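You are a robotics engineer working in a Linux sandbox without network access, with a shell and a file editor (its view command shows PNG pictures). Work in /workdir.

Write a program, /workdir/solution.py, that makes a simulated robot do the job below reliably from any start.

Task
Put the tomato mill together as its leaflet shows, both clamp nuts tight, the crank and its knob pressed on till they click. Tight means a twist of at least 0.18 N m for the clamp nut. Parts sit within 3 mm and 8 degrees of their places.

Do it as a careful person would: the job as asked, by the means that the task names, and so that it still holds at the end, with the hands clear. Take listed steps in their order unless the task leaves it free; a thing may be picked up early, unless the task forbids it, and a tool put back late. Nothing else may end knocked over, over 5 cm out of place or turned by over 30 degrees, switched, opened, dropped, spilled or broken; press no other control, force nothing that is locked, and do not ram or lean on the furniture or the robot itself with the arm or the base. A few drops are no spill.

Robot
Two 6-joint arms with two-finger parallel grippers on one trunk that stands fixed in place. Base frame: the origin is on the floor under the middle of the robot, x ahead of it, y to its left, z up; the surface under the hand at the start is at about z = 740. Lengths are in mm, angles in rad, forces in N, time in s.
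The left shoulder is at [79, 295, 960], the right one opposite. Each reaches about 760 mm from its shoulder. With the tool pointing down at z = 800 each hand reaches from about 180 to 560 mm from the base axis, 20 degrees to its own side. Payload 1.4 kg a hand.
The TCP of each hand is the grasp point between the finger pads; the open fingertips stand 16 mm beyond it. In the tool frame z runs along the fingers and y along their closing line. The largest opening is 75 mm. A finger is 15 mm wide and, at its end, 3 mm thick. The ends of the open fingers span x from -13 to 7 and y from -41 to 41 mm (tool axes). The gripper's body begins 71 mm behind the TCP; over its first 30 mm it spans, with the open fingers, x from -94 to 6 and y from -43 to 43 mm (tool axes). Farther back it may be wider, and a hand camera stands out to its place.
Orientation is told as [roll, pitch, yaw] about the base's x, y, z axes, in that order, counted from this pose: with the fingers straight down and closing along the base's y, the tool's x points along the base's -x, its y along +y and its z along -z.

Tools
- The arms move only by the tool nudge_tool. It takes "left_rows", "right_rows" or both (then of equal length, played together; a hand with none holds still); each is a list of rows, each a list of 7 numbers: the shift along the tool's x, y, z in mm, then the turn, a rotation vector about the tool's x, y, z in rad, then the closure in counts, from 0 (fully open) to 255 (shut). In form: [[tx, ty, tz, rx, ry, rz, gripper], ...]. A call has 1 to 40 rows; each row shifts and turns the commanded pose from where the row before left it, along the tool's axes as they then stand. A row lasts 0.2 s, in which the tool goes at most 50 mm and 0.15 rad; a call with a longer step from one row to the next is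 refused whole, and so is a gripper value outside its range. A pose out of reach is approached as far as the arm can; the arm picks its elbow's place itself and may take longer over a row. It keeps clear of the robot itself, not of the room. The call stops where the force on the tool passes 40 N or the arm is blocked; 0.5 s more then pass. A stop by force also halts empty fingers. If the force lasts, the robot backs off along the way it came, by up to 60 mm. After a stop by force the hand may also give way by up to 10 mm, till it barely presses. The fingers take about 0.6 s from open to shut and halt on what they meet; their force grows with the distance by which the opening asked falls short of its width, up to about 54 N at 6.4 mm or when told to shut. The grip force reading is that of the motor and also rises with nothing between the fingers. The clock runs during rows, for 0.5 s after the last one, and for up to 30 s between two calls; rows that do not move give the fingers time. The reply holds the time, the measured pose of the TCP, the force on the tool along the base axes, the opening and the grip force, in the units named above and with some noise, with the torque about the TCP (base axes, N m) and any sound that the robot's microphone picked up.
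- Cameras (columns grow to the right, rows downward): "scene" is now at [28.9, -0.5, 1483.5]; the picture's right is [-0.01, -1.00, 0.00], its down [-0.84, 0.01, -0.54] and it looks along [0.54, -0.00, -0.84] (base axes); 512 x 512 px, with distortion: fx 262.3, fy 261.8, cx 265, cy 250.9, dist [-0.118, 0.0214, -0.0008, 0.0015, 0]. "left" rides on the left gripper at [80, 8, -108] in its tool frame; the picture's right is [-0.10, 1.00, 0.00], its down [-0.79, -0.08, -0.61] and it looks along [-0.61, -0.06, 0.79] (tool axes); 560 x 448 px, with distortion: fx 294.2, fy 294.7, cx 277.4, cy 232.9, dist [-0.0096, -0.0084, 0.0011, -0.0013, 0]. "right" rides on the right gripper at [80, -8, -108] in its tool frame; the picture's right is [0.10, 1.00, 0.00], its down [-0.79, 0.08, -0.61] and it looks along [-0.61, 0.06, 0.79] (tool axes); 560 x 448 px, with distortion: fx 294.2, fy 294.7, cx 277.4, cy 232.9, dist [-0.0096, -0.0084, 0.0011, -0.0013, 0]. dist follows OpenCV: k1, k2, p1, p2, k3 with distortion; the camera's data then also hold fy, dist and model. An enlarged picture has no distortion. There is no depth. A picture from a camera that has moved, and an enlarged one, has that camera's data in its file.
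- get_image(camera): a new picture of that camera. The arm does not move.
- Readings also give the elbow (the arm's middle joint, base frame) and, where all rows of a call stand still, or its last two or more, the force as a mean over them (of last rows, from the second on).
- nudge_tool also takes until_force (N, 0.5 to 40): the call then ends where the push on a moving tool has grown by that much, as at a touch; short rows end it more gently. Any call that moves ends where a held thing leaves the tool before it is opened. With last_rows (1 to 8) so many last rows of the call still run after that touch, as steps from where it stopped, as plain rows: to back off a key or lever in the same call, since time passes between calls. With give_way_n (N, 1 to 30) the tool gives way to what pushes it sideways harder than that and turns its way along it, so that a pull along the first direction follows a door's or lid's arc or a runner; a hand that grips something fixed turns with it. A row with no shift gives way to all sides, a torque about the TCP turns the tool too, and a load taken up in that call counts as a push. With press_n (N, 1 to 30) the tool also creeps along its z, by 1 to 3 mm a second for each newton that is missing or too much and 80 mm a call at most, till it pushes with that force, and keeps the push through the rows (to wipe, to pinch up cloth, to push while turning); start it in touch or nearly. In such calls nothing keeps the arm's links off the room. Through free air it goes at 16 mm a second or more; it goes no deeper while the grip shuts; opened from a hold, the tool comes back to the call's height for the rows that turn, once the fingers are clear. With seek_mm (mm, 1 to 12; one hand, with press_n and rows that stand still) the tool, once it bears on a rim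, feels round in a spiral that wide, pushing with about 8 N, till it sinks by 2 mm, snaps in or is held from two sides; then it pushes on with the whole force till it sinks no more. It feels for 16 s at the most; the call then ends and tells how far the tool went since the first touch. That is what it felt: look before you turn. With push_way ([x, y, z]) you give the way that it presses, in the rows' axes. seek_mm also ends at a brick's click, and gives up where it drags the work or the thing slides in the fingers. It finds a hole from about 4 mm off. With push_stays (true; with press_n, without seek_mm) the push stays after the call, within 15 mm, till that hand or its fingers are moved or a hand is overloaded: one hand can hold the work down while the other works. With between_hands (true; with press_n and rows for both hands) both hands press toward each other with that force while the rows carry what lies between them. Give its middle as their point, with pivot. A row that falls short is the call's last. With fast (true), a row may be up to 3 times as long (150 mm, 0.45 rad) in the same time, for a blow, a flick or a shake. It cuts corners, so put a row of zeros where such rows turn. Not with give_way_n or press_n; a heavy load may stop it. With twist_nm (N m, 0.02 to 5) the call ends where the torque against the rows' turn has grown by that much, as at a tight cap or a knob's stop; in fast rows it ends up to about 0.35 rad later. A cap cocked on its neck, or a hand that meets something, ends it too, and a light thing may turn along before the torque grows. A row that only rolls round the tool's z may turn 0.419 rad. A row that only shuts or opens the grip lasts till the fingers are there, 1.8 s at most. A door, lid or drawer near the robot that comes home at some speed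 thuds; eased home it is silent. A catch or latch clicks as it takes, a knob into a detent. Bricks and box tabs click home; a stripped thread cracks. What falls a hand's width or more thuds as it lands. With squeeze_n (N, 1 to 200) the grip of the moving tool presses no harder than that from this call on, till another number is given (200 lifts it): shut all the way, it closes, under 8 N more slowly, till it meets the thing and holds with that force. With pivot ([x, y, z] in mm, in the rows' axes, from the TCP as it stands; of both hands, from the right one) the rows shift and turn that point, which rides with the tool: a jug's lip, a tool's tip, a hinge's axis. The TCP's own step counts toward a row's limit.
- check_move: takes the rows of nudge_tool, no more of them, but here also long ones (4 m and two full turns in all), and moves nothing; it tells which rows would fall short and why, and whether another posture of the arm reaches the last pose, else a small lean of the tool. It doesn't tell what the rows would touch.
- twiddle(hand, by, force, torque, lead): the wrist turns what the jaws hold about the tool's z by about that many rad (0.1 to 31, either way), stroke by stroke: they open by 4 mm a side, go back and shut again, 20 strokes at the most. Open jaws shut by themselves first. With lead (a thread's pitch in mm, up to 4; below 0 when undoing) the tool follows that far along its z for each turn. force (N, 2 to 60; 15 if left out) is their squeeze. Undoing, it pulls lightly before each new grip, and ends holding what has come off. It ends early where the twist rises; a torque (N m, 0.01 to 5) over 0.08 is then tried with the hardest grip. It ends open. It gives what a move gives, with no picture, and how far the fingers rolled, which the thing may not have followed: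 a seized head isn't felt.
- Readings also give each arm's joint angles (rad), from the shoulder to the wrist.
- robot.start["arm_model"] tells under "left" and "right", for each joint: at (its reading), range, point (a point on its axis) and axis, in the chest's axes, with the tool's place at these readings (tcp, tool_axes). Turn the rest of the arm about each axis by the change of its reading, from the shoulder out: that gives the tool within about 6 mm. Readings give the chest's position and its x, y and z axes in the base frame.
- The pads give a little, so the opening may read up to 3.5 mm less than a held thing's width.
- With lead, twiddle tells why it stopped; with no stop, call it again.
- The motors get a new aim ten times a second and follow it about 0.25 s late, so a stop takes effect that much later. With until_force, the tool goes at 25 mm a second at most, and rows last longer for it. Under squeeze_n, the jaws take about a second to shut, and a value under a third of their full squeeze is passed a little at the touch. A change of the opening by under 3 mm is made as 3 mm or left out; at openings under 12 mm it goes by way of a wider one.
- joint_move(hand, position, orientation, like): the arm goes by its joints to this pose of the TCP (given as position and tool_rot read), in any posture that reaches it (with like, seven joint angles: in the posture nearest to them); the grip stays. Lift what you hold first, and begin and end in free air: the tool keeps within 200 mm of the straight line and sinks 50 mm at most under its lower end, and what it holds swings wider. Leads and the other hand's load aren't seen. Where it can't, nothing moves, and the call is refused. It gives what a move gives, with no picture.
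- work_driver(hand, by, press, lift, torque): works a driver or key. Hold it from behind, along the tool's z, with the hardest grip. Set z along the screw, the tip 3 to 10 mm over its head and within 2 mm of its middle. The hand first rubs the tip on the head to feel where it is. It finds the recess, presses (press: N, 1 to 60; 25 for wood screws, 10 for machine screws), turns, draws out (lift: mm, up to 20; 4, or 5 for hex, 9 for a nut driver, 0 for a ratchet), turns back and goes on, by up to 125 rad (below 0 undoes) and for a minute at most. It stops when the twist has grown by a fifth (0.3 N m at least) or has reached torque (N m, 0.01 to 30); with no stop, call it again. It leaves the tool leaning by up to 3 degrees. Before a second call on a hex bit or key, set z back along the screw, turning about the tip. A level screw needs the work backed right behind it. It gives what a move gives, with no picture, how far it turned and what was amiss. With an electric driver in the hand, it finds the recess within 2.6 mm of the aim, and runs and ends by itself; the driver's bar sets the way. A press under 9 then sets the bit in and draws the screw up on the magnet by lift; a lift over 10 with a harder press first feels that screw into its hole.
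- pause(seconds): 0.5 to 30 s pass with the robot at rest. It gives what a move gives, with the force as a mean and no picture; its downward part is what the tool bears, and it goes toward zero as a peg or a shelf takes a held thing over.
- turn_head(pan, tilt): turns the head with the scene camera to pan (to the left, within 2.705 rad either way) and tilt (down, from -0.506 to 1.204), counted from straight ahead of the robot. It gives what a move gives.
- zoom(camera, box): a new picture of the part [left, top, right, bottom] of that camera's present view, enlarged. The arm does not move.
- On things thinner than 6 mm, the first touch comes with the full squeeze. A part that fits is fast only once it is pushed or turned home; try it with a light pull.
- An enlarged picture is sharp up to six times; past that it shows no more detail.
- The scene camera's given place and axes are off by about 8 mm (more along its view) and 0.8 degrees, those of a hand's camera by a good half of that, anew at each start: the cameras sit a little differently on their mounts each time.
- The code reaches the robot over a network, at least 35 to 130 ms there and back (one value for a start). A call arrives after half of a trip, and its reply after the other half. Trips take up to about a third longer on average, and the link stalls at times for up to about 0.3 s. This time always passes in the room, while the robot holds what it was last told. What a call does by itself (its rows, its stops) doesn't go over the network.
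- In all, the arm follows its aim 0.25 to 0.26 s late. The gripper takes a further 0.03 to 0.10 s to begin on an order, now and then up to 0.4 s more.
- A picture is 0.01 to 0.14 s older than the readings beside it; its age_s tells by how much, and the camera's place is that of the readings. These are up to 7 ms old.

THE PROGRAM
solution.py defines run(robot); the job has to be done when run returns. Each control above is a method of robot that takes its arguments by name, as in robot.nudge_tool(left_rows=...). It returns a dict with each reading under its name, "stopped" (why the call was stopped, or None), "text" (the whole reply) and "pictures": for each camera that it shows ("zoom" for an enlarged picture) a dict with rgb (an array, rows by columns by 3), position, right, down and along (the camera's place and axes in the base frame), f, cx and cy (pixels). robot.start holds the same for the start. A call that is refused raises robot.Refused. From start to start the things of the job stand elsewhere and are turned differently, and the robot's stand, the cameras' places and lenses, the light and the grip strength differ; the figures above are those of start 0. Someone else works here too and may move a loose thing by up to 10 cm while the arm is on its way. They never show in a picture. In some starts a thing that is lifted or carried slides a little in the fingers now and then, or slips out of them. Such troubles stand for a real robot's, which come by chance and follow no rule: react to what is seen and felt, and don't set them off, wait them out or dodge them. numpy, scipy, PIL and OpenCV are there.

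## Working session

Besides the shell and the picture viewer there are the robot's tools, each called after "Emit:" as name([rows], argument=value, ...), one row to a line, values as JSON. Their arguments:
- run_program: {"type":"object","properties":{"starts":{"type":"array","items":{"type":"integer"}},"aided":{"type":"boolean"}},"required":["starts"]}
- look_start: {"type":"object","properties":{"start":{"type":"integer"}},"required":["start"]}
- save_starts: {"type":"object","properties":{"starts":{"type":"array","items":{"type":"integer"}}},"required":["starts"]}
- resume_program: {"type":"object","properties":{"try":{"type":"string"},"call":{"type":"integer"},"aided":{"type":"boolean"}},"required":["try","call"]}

Start 0 reads:
time_s: 0.0
left_position: [322.6, 226.8, 1029.1]
left_tool_rot: [-0.005, 0.0, -0.002]
left_ft_force: [0.3, -0.1, -0.1]
left_moment: [0.0, -0.01, -0.01]
left_gripper_width: 75.0
left_grasp_force: 0.0
left_joint angles: [0.232, 0.182, 0.0, 1.433, 1.527, 1.566, 0.232]
left_elbow: [125.9, 284.0, 1220.0]
right_position: [393.3, -302.2, 884.0]
right_tool_rot: [-0.005, 0.014, 0.0]
right_ft_force: [0.1, 0.2, -0.3]
right_moment: [0.03, -0.02, 0.01]
right_gripper_width: 75.0
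right_grasp_force: 0.1
right_joint angles: [-0.003, 0.468, 0.0, 1.632, 1.056, 1.576, -0.003]
right_elbow: [199.1, -301.1, 1195.9]
chest position: [-0.1, 0.1, 960.3]
chest axes: [[1.0, 0.0, 0.0], [0.0, 1.0, 0.0], [0.0, 0.0, 1.0]]
head pan, tilt: [-0.007, 1.005]
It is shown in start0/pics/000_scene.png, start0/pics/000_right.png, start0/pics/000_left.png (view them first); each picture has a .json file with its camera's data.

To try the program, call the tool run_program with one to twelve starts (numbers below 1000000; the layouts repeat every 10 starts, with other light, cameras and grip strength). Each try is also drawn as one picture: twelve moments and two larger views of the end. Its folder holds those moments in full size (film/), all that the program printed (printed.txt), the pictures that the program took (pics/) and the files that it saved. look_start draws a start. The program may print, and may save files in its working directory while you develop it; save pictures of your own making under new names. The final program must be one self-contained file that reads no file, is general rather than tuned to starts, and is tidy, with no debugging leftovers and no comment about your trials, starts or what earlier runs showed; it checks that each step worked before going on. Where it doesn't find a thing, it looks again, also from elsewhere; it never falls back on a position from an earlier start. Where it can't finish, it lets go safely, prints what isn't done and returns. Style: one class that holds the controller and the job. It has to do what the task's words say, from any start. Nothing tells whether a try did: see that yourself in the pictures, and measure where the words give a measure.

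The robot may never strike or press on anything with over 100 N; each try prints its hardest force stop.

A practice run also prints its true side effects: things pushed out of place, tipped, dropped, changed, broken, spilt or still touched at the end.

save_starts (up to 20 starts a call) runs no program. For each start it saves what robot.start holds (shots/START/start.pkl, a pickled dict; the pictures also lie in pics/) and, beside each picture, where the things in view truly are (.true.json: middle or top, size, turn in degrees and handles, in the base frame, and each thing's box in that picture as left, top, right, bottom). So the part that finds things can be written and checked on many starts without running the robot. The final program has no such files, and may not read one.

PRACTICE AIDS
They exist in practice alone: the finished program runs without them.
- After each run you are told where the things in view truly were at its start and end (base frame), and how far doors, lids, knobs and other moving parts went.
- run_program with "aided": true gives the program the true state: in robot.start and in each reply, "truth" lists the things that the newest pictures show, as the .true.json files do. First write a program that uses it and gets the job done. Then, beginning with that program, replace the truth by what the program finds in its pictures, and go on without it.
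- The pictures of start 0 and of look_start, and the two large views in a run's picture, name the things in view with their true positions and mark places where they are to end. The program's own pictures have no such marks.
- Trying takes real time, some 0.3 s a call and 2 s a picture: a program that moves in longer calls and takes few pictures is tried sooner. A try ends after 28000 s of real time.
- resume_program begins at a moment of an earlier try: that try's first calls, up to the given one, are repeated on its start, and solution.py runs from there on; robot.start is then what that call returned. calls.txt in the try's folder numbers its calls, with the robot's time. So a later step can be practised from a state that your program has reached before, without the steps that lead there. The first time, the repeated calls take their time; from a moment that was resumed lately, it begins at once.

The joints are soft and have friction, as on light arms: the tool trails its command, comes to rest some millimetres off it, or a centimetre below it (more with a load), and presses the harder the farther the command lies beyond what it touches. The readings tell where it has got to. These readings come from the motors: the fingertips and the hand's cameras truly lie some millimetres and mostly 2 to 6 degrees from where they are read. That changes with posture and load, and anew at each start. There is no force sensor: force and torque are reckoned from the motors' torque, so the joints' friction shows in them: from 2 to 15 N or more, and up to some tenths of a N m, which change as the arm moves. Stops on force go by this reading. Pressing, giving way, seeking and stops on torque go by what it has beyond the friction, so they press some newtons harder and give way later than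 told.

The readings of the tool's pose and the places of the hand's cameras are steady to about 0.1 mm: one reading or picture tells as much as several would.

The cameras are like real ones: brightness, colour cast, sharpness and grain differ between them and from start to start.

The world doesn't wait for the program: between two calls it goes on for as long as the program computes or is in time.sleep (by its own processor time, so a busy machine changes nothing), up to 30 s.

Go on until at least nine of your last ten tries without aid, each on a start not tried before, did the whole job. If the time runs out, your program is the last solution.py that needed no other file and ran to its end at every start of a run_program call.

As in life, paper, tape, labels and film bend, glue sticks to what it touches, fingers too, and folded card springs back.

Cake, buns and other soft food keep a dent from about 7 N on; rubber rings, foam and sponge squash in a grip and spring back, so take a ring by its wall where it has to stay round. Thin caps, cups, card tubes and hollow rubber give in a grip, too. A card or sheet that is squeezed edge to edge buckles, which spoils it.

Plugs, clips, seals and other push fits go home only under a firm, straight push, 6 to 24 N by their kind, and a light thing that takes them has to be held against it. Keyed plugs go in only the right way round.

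```bash
cd /workdir && ls -laR . | head -60 && cat start0/pics/*.json; nproc; free -g; python3 -V; python3 -c "import cv2, scipy, numpy; print(cv2.__version__, scipy.__version__, numpy.__version__)"
```

```text
.:
total 16
drwxr-xr-x  4 agent agent 4096 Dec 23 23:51 .
drwxr-xr-x 22 root  root  4096 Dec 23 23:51 ..
drwxr-xr-x  2 agent agent 4096 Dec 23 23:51 pics
drwxr-xr-x  3 agent agent 4096 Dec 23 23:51 start0

./pics:
total 8
drwxr-xr-x 2 agent agent 4096 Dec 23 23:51 .
drwxr-xr-x 4 agent agent 4096 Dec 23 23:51 ..

./start0:
total 12
drwxr-xr-x 3 agent agent 4096 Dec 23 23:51 .
drwxr-xr-x 4 agent agent 4096 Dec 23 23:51 ..
drwxr-xr-x 2 agent agent 4096 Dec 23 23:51 pics

./start0/pics:
total 1088
drwxr-xr-x 2 agent agent   4096 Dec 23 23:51 .
drwxr-xr-x 3 agent agent   4096 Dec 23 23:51 ..
-rw-r--r-- 1 agent agent    276 Jan  1  1970 000_left.json
-rw-r--r-- 1 agent agent 378356 Jan  1  1970 000_left.png
-rw-r--r-- 1 agent agent    277 Jan  1  1970 000_right.json
-rw-r--r-- 1 agent agent 366737 Jan  1  1970 000_right.png
-rw-r--r-- 1 agent agent    270 Jan  1  1970 000_scene.json
-rw-r--r-- 1 agent agent 342997 Jan  1  1970 000_scene.png
{"position": [241.9, 235.2, 1136.7], "right": [0.099, 0.995, -0.0057], "down": [0.7867, -0.0747, 0.6128], "along": [0.6093, -0.0651, -0.7902], "f": 294.2, "cx": 277.4, "cy": 232.9, "fy": 294.7, "dist": [-0.0096, -0.0084, 0.0011, -0.0013, 0], "model": "radial", "age_s": 0.032}{"position": [315.1, -310.2, 992.7], "right": [-0.0968, 0.9953, -0.0042], "down": [0.7963, 0.0799, 0.5996], "along": [0.5972, 0.0546, -0.8003], "f": 294.2, "cx": 277.4, "cy": 232.9, "fy": 294.7, "dist": [-0.0096, -0.0084, 0.0011, -0.0013, 0], "model": "radial", "age_s": 0.056}{"position": [28.9, -0.5, 1483.5], "right": [-0.0063, -1.0, 0.0], "down": [-0.8447, 0.0053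, -0.5353], "along": [0.5353, -0.0033, -0.8447], "f": 262.3, "cx": 265.0, "cy": 250.9, "fy": 261.8, "dist": [-0.118, 0.0214, -0.0008, 0.0015, 0], "model": "radial", "age_s": 0.024}2
               total        used        free      shared  buff/cache   available
Mem:               3           0           3           0           0           3
Swap:              0           0           0
Python 3.13.15
4.12.0 1.16.1 2.3.5
```

View /workdir/start0/pics/000_scene.png

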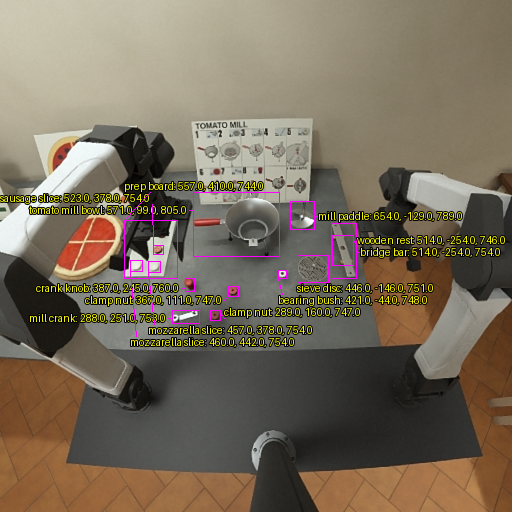

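View /workdir/start0/pics/000_right.png

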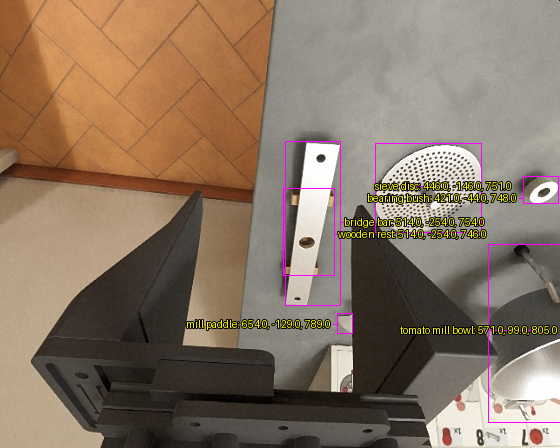

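View /workdir/start0/pics/000_left.png

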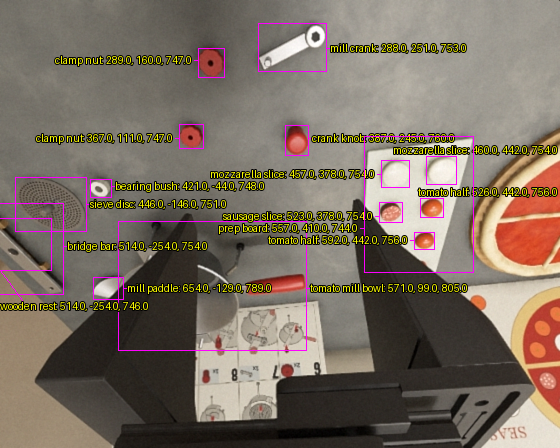

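```bash
cd /workdir && cat > solution.py <<'EOF'
import numpy as np
from PIL import Image
def run(robot):
    s=robot.start
    for k,v in s.items():
        if k!='pictures': print(k, v)
    print([m for m in dir(robot) if not m.startswith('_')])
    for i,b in enumerate([[188,112,318,212],[190,125,255,175],[250,125,315,175],[190,160,255,210],[250,160,315,210],[190,185,285,265],[280,190,365,285],[160,265,250,335],[265,245,335,295]]):
        r=robot.zoom(camera='scene',box=b)
        p=r['pictures']['zoom']
        print({k:v for k,v in p.items() if k!='rgb'}, p['rgb'].shape, r['text'])
        Image.fromarray(p['rgb']).save(f'z{i}.png')
EOF
```

```text
(no output)
```

Emit:
run_program(starts=[0], aided=true)

```text
start 0: the program ran to its end; ended at 2 s after 9 calls; force stops 0; side effects: none; picture: runs/001_start0/film.png
truly, at the start (base frame, mm): tomato mill bowl middle [571.0, 99.0, 805.0], turned -87.0 degrees; sieve disc middle [446.0, -146.0, 751.0], turned 96.0 degrees; mill paddle middle [654.0, -129.0, 789.0], turned 101.0 degrees; bridge bar middle [514.0, -254.0, 754.0], turned 5.0 degrees; bearing bush middle [421.0, -44.0, 748.0], turned 143.0 degrees; clamp nut middle [367.0, 111.0, 747.0], turned -132.0 degrees; clamp nut middle [289.0, 160.0, 747.0], turned -60.0 degrees; mill crank middle [288.0, 251.0, 753.0], turned -73.0 degrees; crank knob middle [387.0, 245.0, 760.0], turned -6.0 degrees; wooden rest middle [514.0, -254.0, 746.0], turned 5.0 degrees; mozzarella slice middle [457.0, 378.0, 754.0], turned -90.0 degrees; sausage slice middle [523.0, 378.0, 754.0], turned -53.0 degrees; mozzarella slice middle [460.0, 442.0, 754.0], turned 90.0 degrees; tomato half middle [526.0, 442.0, 756.0], turned 127.0 degrees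; prep board middle [557.0, 410.0, 744.0], turned -90.0 degrees; tomato half middle [592.0, 442.0, 756.0], turned 164.0 degrees
truly, at the end (base frame, mm): tomato mill bowl middle [571.0, 99.0, 805.0], turned -87.0 degrees; sieve disc middle [446.0, -146.0, 751.0], turned 96.0 degrees; mill paddle middle [654.0, -129.0, 789.0], turned 101.0 degrees; bridge bar middle [514.0, -254.0, 754.0], turned 5.0 degrees; bearing bush middle [421.0, -44.0, 748.0], turned 143.0 degrees; clamp nut middle [367.0, 111.0, 747.0], turned -132.0 degrees; clamp nut middle [289.0, 160.0, 747.0], turned -60.0 degrees; mill crank middle [288.0, 251.0, 753.0], turned -73.0 degrees; crank knob middle [387.0, 245.0, 760.0], turned -6.0 degrees; wooden rest middle [514.0, -254.0, 746.0], turned 5.0 degrees; mozzarella slice middle [457.0, 378.0, 754.0], turned -90.0 degrees; sausage slice middle [523.0, 378.0, 754.0], turned -53.0 degrees; mozzarella slice middle [460.0, 442.0, 754.0], turned 90.0 degrees; tomato half middle [526.0, 442.0, 756.0], turned 127.0 degrees; prep board middle [557.0, 410.0, 744.0], turned -90.0 degrees; tomato half middle [592.0, 442.0, 756.0], turned 164.0 degrees
x and cy of its own
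{'position': array([ 2.8900e+01, -5.0000e-01,  1.4835e+03]), 'right': array([-0.0063, -1.    ,  0.    ]), 'down': array([-0.8447,  0.0053, -0.5353]), 'along': array([ 0.5353, -0.0033, -0.8447]), 'f': 1978.2, 'cx': 588.6, 'cy': 1039.1, 'age_s': 0.054} (512, 512, 3) 7.54 times; it has an f, cx and cy of its own
{'position': array([ 2.8900e+01, -5.0000e-01,  1.4835e+03]), 'right': array([-0.0063, -1.    ,  0.    ]), 'down': array([-0.8447,  0.0053, -0.5353]), 'along': array([ 0.5353, -0.0033, -0.8447]), 'f': 2005.0, 'cx': 118.5, 'cy': 1046.2, 'age_s': 0.037} (512, 512, 3) 7.64 times; it has an f, cx and cy of its own
{'position': array([ 2.8900e+01, -5.0000e-01,  1.4835e+03]), 'right': array([-0.0063, -1.    ,  0.    ]), 'down': array([-0.8447,  0.0053, -0.5353]), 'along': array([ 0.5353, -0.0033, -0.8447]), 'f': 2007.9, 'cx': 589.0, 'cy': 770.2, 'age_s': 0.033} (512, 512, 3) 7.65 times; it has an f, cx and cy of its own
{'position': array([ 2.8900e+01, -5.0000e-01,  1.4835e+03]), 'right': array([-0.0063, -1.    ,  0.    ]), 'down': array([-0.8447,  0.0053, -0.5353]), 'along': array([ 0.5353, -0.0033, -0.8447]), 'f': 2029.4, 'cx': 118.4, 'cy': 773.3, 'age_s': 0.027} (512, 512, 3) 7.74 times; it has an f, cx and cy of its own
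{'position': array([ 2.8900e+01, -5.0000e-01,  1.4835e+03]), 'right': array([-0.0063, -1.    ,  0.    ]), 'down': array([-0.8447,  0.0053, -0.5353]), 'along': array([ 0.5353, -0.0033, -0.8447]), 'f': 1390.3, 'cx': 405.1, 'cy': 396.1, 'age_s': 0.043} (512, 512, 3) 5.30 times; it has an f, cx and cy of its own
{'position': array([ 2.8900e+01, -5.0000e-01,  1.4835e+03]), 'right': array([-0.0063, -1.    ,  0.    ]), 'down': array([-0.8447,  0.0053, -0.5353]), 'along': array([ 0.5353, -0.0033, -0.8447]), 'f': 1381.6, 'cx': -52.7, 'cy': 328.3, 'age_s': 0.046} (512, 512, 3) 5.27 times; it has an f, cx and cy of its own
{'position': array([ 2.8900e+01, -5.0000e-01,  1.4835e+03]), 'right': array([-0.0063, -1.    ,  0.    ]), 'down': array([-0.8447,  0.0053, -0.5353]), 'along': array([ 0.5353, -0.0033, -0.8447]), 'f': 1432.1, 'cx': 593.8, 'cy': -20.7, 'age_s': 0.04} (512, 512, 3) 5.46 times; it has an f, cx and cy of its own
{'position': array([ 2.8900e+01, -5.0000e-01,  1.4835e+03]), 'right': array([-0.0063, -1.    ,  0.    ]), 'down': array([-0.8447,  0.0053, -0.5353]), 'along': array([ 0.5353, -0.0033, -0.8447]), 'f': 1899.3, 'cx': -0.1, 'cy': 115.5, 'age_s': 0.029} (512, 512, 3) 7.24 times; it has an f, cx and cy of its own
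```

Emit:
save_starts(starts=[0,1,2,3,4,5,6,7,8,9,10,11,12,13,14,15,16,17,18,19])

```text
shots/0: start.pkl, pics/000_scene.true.json, pics/000_right.true.json, pics/000_left.true.json
shots/1: start.pkl, pics/000_scene.true.json, pics/000_right.true.json, pics/000_left.true.json
shots/2: start.pkl, pics/000_scene.true.json, pics/000_right.true.json, pics/000_left.true.json
shots/3: start.pkl, pics/000_scene.true.json, pics/000_right.true.json, pics/000_left.true.json
shots/4: start.pkl, pics/000_scene.true.json, pics/000_right.true.json, pics/000_left.true.json
shots/5: start.pkl, pics/000_scene.true.json, pics/000_right.true.json, pics/000_left.true.json
shots/6: start.pkl, pics/000_scene.true.json, pics/000_right.true.json, pics/000_left.true.json
shots/7: start.pkl, pics/000_scene.true.json, pics/000_right.true.json, pics/000_left.true.json
shots/8: start.pkl, pics/000_scene.true.json, pics/000_right.true.json, pics/000_left.true.json
shots/9: start.pkl, pics/000_scene.true.json, pics/000_right.true.json, pics/000_left.true.json
shots/10: start.pkl, pics/000_scene.true.json, pics/000_right.true.json, pics/000_left.true.json
shots/11: start.pkl, pics/000_scene.true.json, pics/000_right.true.json, pics/000_left.true.json
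shots/12: start.pkl, pics/000_scene.true.json, pics/000_right.true.json, pics/000_left.true.json
shots/13: start.pkl, pics/000_scene.true.json, pics/000_right.true.json, pics/000_left.true.json
shots/14: start.pkl, pics/000_scene.true.json, pics/000_right.true.json, pics/000_left.true.json
shots/15: start.pkl, pics/000_scene.true.json, pics/000_right.true.json, pics/000_left.true.json
shots/16: start.pkl, pics/000_scene.true.json, pics/000_right.true.json, pics/000_left.true.json
shots/17: start.pkl, pics/000_scene.true.json, pics/000_right.true.json, pics/000_left.true.json
shots/18: start.pkl, pics/000_scene.true.json, pics/000_right.true.json, pics/000_left.true.json
shots/19: start.pkl, pics/000_scene.true.json, pics/000_right.true.json, pics/000_left.true.json
```

```bash
cd /workdir && ls -R runs/001_start0; cat runs/001_start0/printed.txt | cut -c1-6000; cat runs/001_start0/calls.txt; cat shots/0/pics/000_scene.true.json
```

```text
runs/001_start0:
calls.txt
film
film.png
pics
printed.txt
solution.py
z0.png
z1.png
z2.png
z3.png
z4.png
z5.png
z6.png
z7.png
z8.png

runs/001_start0/film:
00_0s.png
01_0s.png
02_0s.png
03_0s.png
04_0s.png
05_0s.png
06_2s.png
07_2s.png
08_2s.png
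09_2s.png
10_2s.png
11_2s.png

runs/001_start0/pics:
000_left.json
000_left.png
000_right.json
000_right.png
000_scene.json
000_scene.png
001_zoom.json
001_zoom.png
002_zoom.json
002_zoom.png
003_zoom.json
003_zoom.png
004_zoom.json
004_zoom.png
005_zoom.json
005_zoom.png
006_zoom.json
006_zoom.png
007_zoom.json
007_zoom.png
008_zoom.json
008_zoom.png
009_zoom.json
009_zoom.png
stopped None
text time_s: 0.0
left_position: [322.6, 226.8, 1029.1]
left_tool_rot: [-0.005, 0.0, -0.002]
left_ft_force: [0.3, -0.1, -0.1]
left_moment: [0.0, -0.01, -0.01]
left_gripper_width: 75.0
left_grasp_force: 0.0
left_joint angles: [0.232, 0.182, 0.0, 1.433, 1.527, 1.566, 0.232]
left_elbow: [125.9, 284.0, 1220.0]
right_position: [393.3, -302.2, 884.0]
right_tool_rot: [-0.005, 0.014, 0.0]
right_ft_force: [0.1, 0.2, -0.3]
right_moment: [0.03, -0.02, 0.01]
right_gripper_width: 75.0
right_grasp_force: 0.1
right_joint angles: [-0.003, 0.468, 0.0, 1.632, 1.056, 1.576, -0.003]
right_elbow: [199.1, -301.1, 1195.9]
chest position: [-0.1, 0.1, 960.3]
chest axes: [[1.0, 0.0, 0.0], [0.0, 1.0, 0.0], [0.0, 0.0, 1.0]]
head pan, tilt: [-0.007, 1.005]
time_s 0.0
left_position [322.6, 226.8, 1029.1]
left_tool_rot [-0.005, 0.0, -0.002]
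left_ft_force [0.3, -0.1, -0.1]
left_moment [0.0, -0.01, -0.01]
left_gripper_width 75.0
left_grasp_force 0.0
left_joint angles [0.232, 0.182, 0.0, 1.433, 1.527, 1.566, 0.232]
left_elbow [125.9, 284.0, 1220.0]
right_position [393.3, -302.2, 884.0]
right_tool_rot [-0.005, 0.014, 0.0]
right_ft_force [0.1, 0.2, -0.3]
right_moment [0.03, -0.02, 0.01]
right_gripper_width 75.0
right_grasp_force 0.1
right_joint angles [-0.003, 0.468, 0.0, 1.632, 1.056, 1.576, -0.003]
right_elbow [199.1, -301.1, 1195.9]
chest position [-0.1, 0.1, 960.3]
chest axes [[1.0, 0.0, 0.0], [0.0, 1.0, 0.0], [0.0, 0.0, 1.0]]
head pan, tilt [-0.007, 1.005]
truth [{'name': 'tomato mill bowl', 'centre': [571.0, 99.0, 805.0], 'size': [275.0, 220.0, 130.0], 'yaw': -87.0, 'tilt': 0, 'foot_top_z': [740.0, 870.0]}, {'name': 'sieve disc', 'centre': [446.0, -146.0, 751.0], 'size': [100.0, 100.0, 23.0], 'yaw': 96.0, 'tilt': 0, 'foot_top_z': [740.0, 763.0]}, {'name': 'mill paddle', 'centre': [654.0, -129.0, 789.0], 'size': [92.0, 92.0, 97.0], 'yaw': 101.0, 'tilt': 0, 'foot_top_z': [740.0, 837.0]}, {'name': 'bridge bar', 'centre': [514.0, -254.0, 754.0], 'size': [220.0, 28.0, 5.0], 'yaw': 5.0, 'tilt': 0, 'foot_top_z': [752.0, 757.0]}, {'name': 'bearing bush', 'centre': [421.0, -44.0, 748.0], 'size': [24.0, 23.0, 17.0], 'yaw': 143.0, 'tilt': 0, 'foot_top_z': [740.0, 757.0]}, {'name': 'clamp nut', 'centre': [367.0, 111.0, 747.0], 'size': [28.0, 27.0, 15.0], 'yaw': -132.0, 'tilt': 0, 'foot_top_z': [740.0, 755.0]}, {'name': 'clamp nut', 'centre': [289.0, 160.0, 747.0], 'size': [28.0, 27.0, 15.0], 'yaw': -60.0, 'tilt': 0, 'foot_top_z': [740.0, 755.0]}, {'name': 'mill crank', 'centre': [288.0, 251.0, 753.0], 'size': [77.0, 20.0, 27.0], 'yaw': -73.0, 'tilt': 0, 'foot_top_z': [740.0, 767.0]}, {'name': 'crank knob', 'centre': [387.0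, 245.0, 760.0], 'size': [28.0, 28.0, 40.0], 'yaw': -6.0, 'tilt': 0, 'foot_top_z': [740.0, 780.0]}, {'name': 'wooden rest', 'centre': [514.0, -254.0, 746.0], 'size': [112.0, 40.0, 12.0], 'yaw': 5.0, 'tilt': 0, 'foot_top_z': [740.0, 752.0]}, {'name': 'mozzarella slice', 'centre': [457.0, 378.0, 754.0], 'size': [38.0, 36.0, 13.0], 'yaw': -90.0, 'tilt': 0, 'foot_top_z': [748.0, 761.0]}, {'name': 'sausage slice', 'centre': [523.0, 378.0, 754.0], 'size': [30.0, 29.0, 12.0], 'yaw': -53.0, 'tilt': 0, 'foot_top_z': [748.0, 760.0]}, {'name': 'mozzarella slice', 'centre': [460.0, 442.0, 754.0], 'size': [38.0, 36.0, 13.0], 'yaw': 90.0, 'tilt': 0, 'foot_top_z': [748.0, 761.0]}, {'name': 'tomato half', 'centre': [526.0, 442.0, 756.0], 'size': [30.0, 29.0, 17.0], 'yaw': 127.0, 'tilt': 0, 'foot_top_z': [748.0, 765.0]}, {'name': 'prep board', 'centre': [557.0, 410.0, 744.0], 'size': [140.0, 270.0, 8.0], 'yaw': -90.0, 'tilt': 0, 'foot_top_z': [740.0, 748.0]}, {'name': 'tomato half', 'centre': [592.0, 442.0, 756.0], 'size': [30.0, 29.0, 17.0], 'yaw': 164.0, 'tilt': 0, 'foot_top_z': [748.0, 765.0]}]
arm_model {'left': {'at': [0.23213, 0.18064, 0.0, 1.43204, 1.52716, 1.56608, 0.23126], 'range': [[-2.58309, 3.01942], [-1.53589, 2.05949], [0.0, 0.0], [0.03491, 3.05433], [-1.53589, 1.53589], [0.03491, 3.10669], [-2.05949, 2.05949]], 'point': [[60.0, 300.0, -40.9], [79.5, 295.4, 0.0], [79.5, 295.4, 0.0], [125.6, 284.5, 259.7], [366.3, 227.6, 309.4], [404.9, 218.5, 235.4], [366.4, 227.4, 200.1]], 'axis': [[0.0, 0.0, -1.0], [0.2301, 0.9732, 0.0], [0.0, 0.0, 0.0], [0.2301, 0.9732, 0.0], [0.2301, 0.9732, 0.0], [0.9732, -0.2301, 0.0017], [-0.0006, 0.0049, 1.0]], 'slides': [False, False, False, False, False, False, False], 'tcp': [322.5, 226.8, 69.1], 'tool_axes': [[-1.0, 0.0009, -0.0006], [0.0009, 1.0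, -0.0049], [0.0006, -0.0049, -1.0]]}, 'right': {'at': [-0.00384, 0.46775, 0.0, 1.63223, 1.05627, 1.57638, -0.00367], 'range': [[-2.58309, 3.01942], [-1.53589, 2.05949], [0.0, 0.0], [0.03491, 3.05433], [-1.53589, 1.53589], [0.03491, 3.10669], [-2.05949, 2.05949]], 'point': [[60.0, -300.0, -40.9], [80.0, -300.1, 0.0], [80.0, -300.1, 0.0], [199.0, -300.5, 235.6], [440.8, -301.4, 163.8], [479.2, -301.6, 89.2], [439.2, -301.6, 54.5]], 'axis': [[0.0, 0.0, 1.0], [0.0038, 1.0, 0.0], [0.0, 0.0, 0.0], [0.0038, 1.0, 0.0], [0.0038, 1.0, 0.0], [-0.9999, 0.0038, 0.0146], [-0.0146, -0.0055, -0.9999]], 'slides': [False, False, False, False, False, False, False], 'tcp': [393.3, -302.3, -75.9], 'tool_axes': [[-0.9999, 0.0001, 0.0146], [0.0, 1.0, -0.0055], [-0.0146, -0.0055, -0.9999]]}}
['Refused', 'start']
{'position': array([ 2.8900e+01, -5.0000e-01,  1.4835e+03]), 'right': array([-0.0063, -1.    ,  0.    ]), 'down': array([-0.8447,  0.0053, -0.5353]), 'along': array([ 0.5353, -0.0033, -0.8447]), 'f': 990.6, 'cx': 304.6, 'cy': 604.3, 'age_s': 0.037} (512, 512, 3) 3.78 times; it has an f, cx and cy of its own
{'position': array([ 2.8900e+01, -5.0000e-01,  1.4835e+03]), 'right': array([-0.0063, -1.    ,  0.    ]), 'down': array([-0.8447,  0.0053, -0.5353]), 'along': array([ 0.5353, -0.0033, -0.8447]), 'f': 1978.2, 'cx': 588.6, 'cy': 1039.1, 'age_s': 0.054} (512, 512, 3) 7.54 times; it has an f, cx and cy of its own
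{'position': array([ 2.8900e+01, -5.0000e-01,  1.4835e+03]), 'right': array([-0.0063, -1.    ,  0.    ]), 'down': array([-0.8447,  0.0053, -0.5353]), 'along': array([ 0.5353, -0.0033, -0.8447]), 'f': 2005.0, 'cx': 118.5, 'cy': 1046.2, 'age_s': 0.037} (512, 512, 3) 7.64 times; it has an f, cx and cy of its own
{'position': array([ 2.8900e+01, -5.0000e-01,  1.4835e+03]), 'right': array([-0.0063, -1.    ,  0.    ]), 'down': array([-0.8447,  0.0053, -0.5353]), 'along': array([ 0.5353, -0.0033, -0.8447]), 'f': 2007.9, 'cx': 589.0, 'cy': 770.2, 'age_s': 0.033} (512, 512, 3) 7.65 times; it has an f, cx and cy of its own
{'position': array([ 2.8900e+01, -5.0000e-01,  1.4835e+03]), 'right': array([-0.0063, -1.    ,  0.    ]), 'down': array([-0.8447,  0.0053, -0.5353]), 'along': array([ 0.5353, -0.0033, -0.8447]), 'f': 2029.4, 'cx': 118.4, 'cy': 773.3, 'age_s': 0.027} (512, 512, 3) 7.74 times; it has an f, cx and cy of its own
{'position': array([ 2.8900e+01, -5.0000e-01,  1.4835e+03]), 'right': array([-0.0063, -1.    ,  0.    ]), 'down': array([-0.8447,  0.0053, -0.5353]), 'along': array([ 0.5353, -0.0033, -0.8447]), 'f': 1390.3, 'cx': 405.1, 'cy': 396.1, 'age_s': 0.043} (512, 512, 3) 5.30 times; it has an f, cx and cy of its own
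{'position': array([ 2.8900e+01, -5.0000e-01,  1.4835e+03]), 'right': array([-0.0063, -1.    ,  0.    ]), 'down': array([-0.8447,  0.0053, -0.5353]), 'along': array([ 0.5353, -0.0033, -0.8447]), 'f': 1381.6, 'cx': -52.7, 'cy': 328.3, 'age_s': 0.046} (512, 512, 3) 5.27 times; it has an f, cx and cy of its own
{'position': array([ 2.8900e+01, -5.0000e-01,  1.4835e+03]), 'right': array([-0.0063, -1.    ,  0.    ]), 'down': array([-0.8447,  0.0053, -0.5353]), 'along': array([ 0.5353, -0.0033, -0.8447]), 'f': 1432.1, 'cx': 593.8, 'cy': -20.7, 'age_s': 0.04} (512, 512, 3) 5.46 times; it has an f, cx and cy of its own
{'position': array([ 2.8900e+01, -5.0000e-01,  1.4835e+03]), 'right': array([-0.0063, -1.    ,  0.    ]), 'down': array([-0.8447,  0.0053, -0.5353]), 'along': array([ 0.5353, -0.0033, -0.8447]), 'f': 1899.3, 'cx': -0.1, 'cy': 115.5, 'age_s': 0.029} (512, 512, 3) 7.24 times; it has an f, cx and cy of its own
1 0.1 s zoom
2 0.3 s zoom
3 0.6 s zoom
4 0.8 s zoom
5 1.1 s zoom
6 1.3 s zoom
7 1.6 s zoom
8 1.9 s zoom
9 2.1 s zoom
{"time_s": 0.0, "things": [{"name": "tomato mill bowl", "centre": [571.0, 99.0, 805.0], "size": [275.0, 220.0, 130.0], "yaw": -87.0, "tilt": 0, "foot_top_z": [740.0, 870.0], "box": [193, 192, 279, 256]}, {"name": "sieve disc", "centre": [446.0, -146.0, 751.0], "size": [100.0, 100.0, 23.0], "yaw": 96.0, "tilt": 0, "foot_top_z": [740.0, 763.0], "box": [297, 255, 328, 282]}, {"name": "mill paddle", "centre": [654.0, -129.0, 789.0], "size": [92.0, 92.0, 97.0], "yaw": 101.0, "tilt": 0, "foot_top_z": [740.0, 837.0], "box": [290, 201, 314, 229]}, {"name": "bridge bar", "centre": [514.0, -254.0, 754.0], "size": [220.0, 28.0, 5.0], "yaw": 5.0, "tilt": 0, "foot_top_z": [752.0, 757.0], "box": [331, 223, 356, 278]}, {"name": "bearing bush", "centre": [421.0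, -44.0, 748.0], "size": [24.0, 23.0, 17.0], "yaw": 143.0, "tilt": 0, "foot_top_z": [740.0, 757.0], "box": [278, 270, 286, 278]}, {"name": "clamp nut", "centre": [367.0, 111.0, 747.0], "size": [28.0, 27.0, 15.0], "yaw": -132.0, "tilt": 0, "foot_top_z": [740.0, 755.0], "box": [228, 286, 238, 296]}, {"name": "clamp nut", "centre": [289.0, 160.0, 747.0], "size": [28.0, 27.0, 15.0], "yaw": -60.0, "tilt": 0, "foot_top_z": [740.0, 755.0], "box": [210, 310, 220, 320]}, {"name": "mill crank", "centre": [288.0, 251.0, 753.0], "size": [77.0, 20.0, 27.0], "yaw": -73.0, "tilt": 0, "foot_top_z": [740.0, 767.0], "box": [172, 310, 199, 323]}, {"name": "crank knob", "centre": [387.0, 245.0, 760.0], "size": [28.0, 28.0, 40.0], "yaw": -6.0, "tilt": 0, "foot_top_z": [740.0, 780.0], "box": [185, 278, 194, 291]}, {"name": "wooden rest", "centre": [514.0, -254.0, 746.0], "size": [112.0, 40.0, 12.0], "yaw": 5.0, "tilt": 0, "foot_top_z": [740.0, 752.0], "box": [332, 235, 353, 265]}, {"name": "mozzarella slice", "centre": [457.0, 378.0, 754.0], "size": [38.0, 36.0, 13.0], "yaw": -90.0, "tilt": 0, "foot_top_z": [748.0, 761.0], "box": [148, 261, 160, 272]}, {"name": "sausage slice", "centre": [523.0, 378.0, 754.0], "size": [30.0, 29.0, 12.0], "yaw": -53.0, "tilt": 0, "foot_top_z": [748.0, 760.0], "box": [153, 245, 163, 254]}, {"name": "mozzarella slice", "centre": [460.0, 442.0, 754.0], "size": [38.0, 36.0, 13.0], "yaw": 90.0, "tilt": 0, "foot_top_z": [748.0, 761.0], "box": [130, 260, 142, 271]}, {"name": "tomato half", "centre": [526.0, 442.0, 756.0], "size": [30.0, 29.0, 17.0], "yaw": 127.0, "tilt": 0, "foot_top_z": [748.0, 765.0]}, {"name": "prep board", "centre": [557.0, 410.0, 744.0], "size": [140.0, 270.0, 8.0], "yaw": -90.0, "tilt": 0, "foot_top_z": [740.0, 748.0], "box": [124, 220, 177, 278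]}, {"name": "tomato half", "centre": [592.0, 442.0, 756.0], "size": [30.0, 29.0, 17.0], "yaw": 164.0, "tilt": 0, "foot_top_z": [748.0, 765.0]}]}
```

View /workdir/runs/001_start0/film.png

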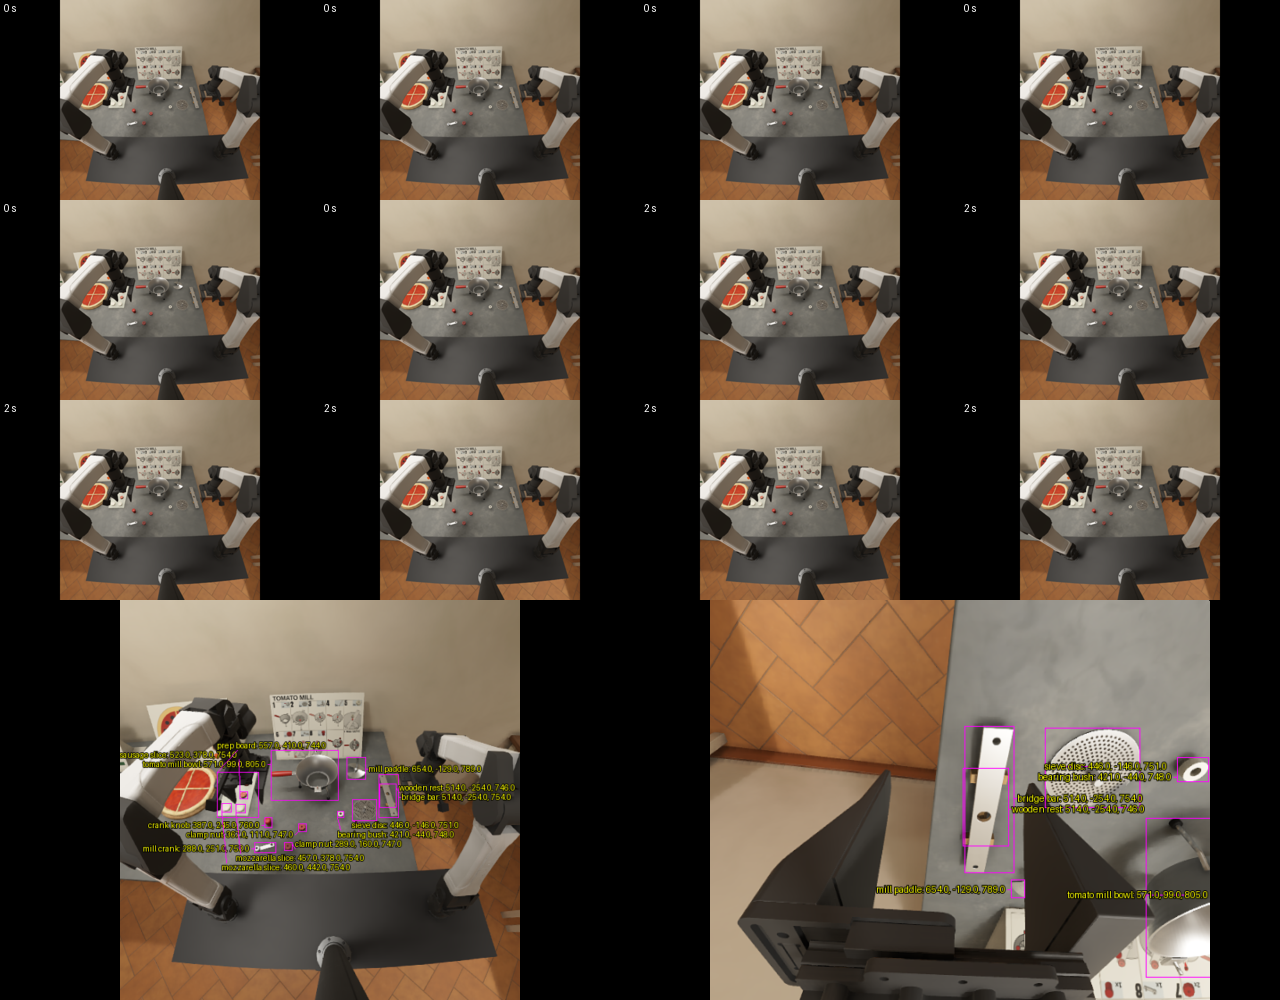

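```bash
cd /workdir && mkdir -p tools tmp && cat > tools/mont.py <<'EOF'
import sys
from PIL import Image, ImageDraw
def mont(out, files, cols=2, scale=1.0):
    ims=[Image.open(f).convert('RGB') for f in files]
    ims=[i.resize((int(i.width*scale),int(i.height*scale)),Image.LANCZOS) for i in ims]
    w=max(i.width for i in ims);h=max(i.height for i in ims)
    rows=(len(ims)+cols-1)//cols
    m=Image.new('RGB',(w*cols,h*rows))
    d=ImageDraw.Draw(m)
    for k,i in enumerate(ims):
        m.paste(i,((k%cols)*w,(k//cols)*h))
        d.text(((k%cols)*w+3,(k//cols)*h+2),'/'.join(files[k].split('/')[-3:])[-40:],fill=(0,255,0))
    m.save(out)
if __name__=='__main__':
    mont(sys.argv[1],sys.argv[4:],int(sys.argv[2]),float(sys.argv[3]))
EOF
R=runs/001_start0; python3 tools/mont.py tmp/a.png 2 1.5 $R/z1.png $R/z2.png $R/z3.png $R/z4.png; python3 tools/mont.py tmp/b.png 2 1.5 $R/z5.png $R/z6.png $R/z7.png $R/z8.png;  python3 tools/mont.py tmp/c.png 4 1 shots/{0,1,2,3,4,5,6,7,8,9,10,11}/pics/000_scene.png
```

```text
(no output)
```

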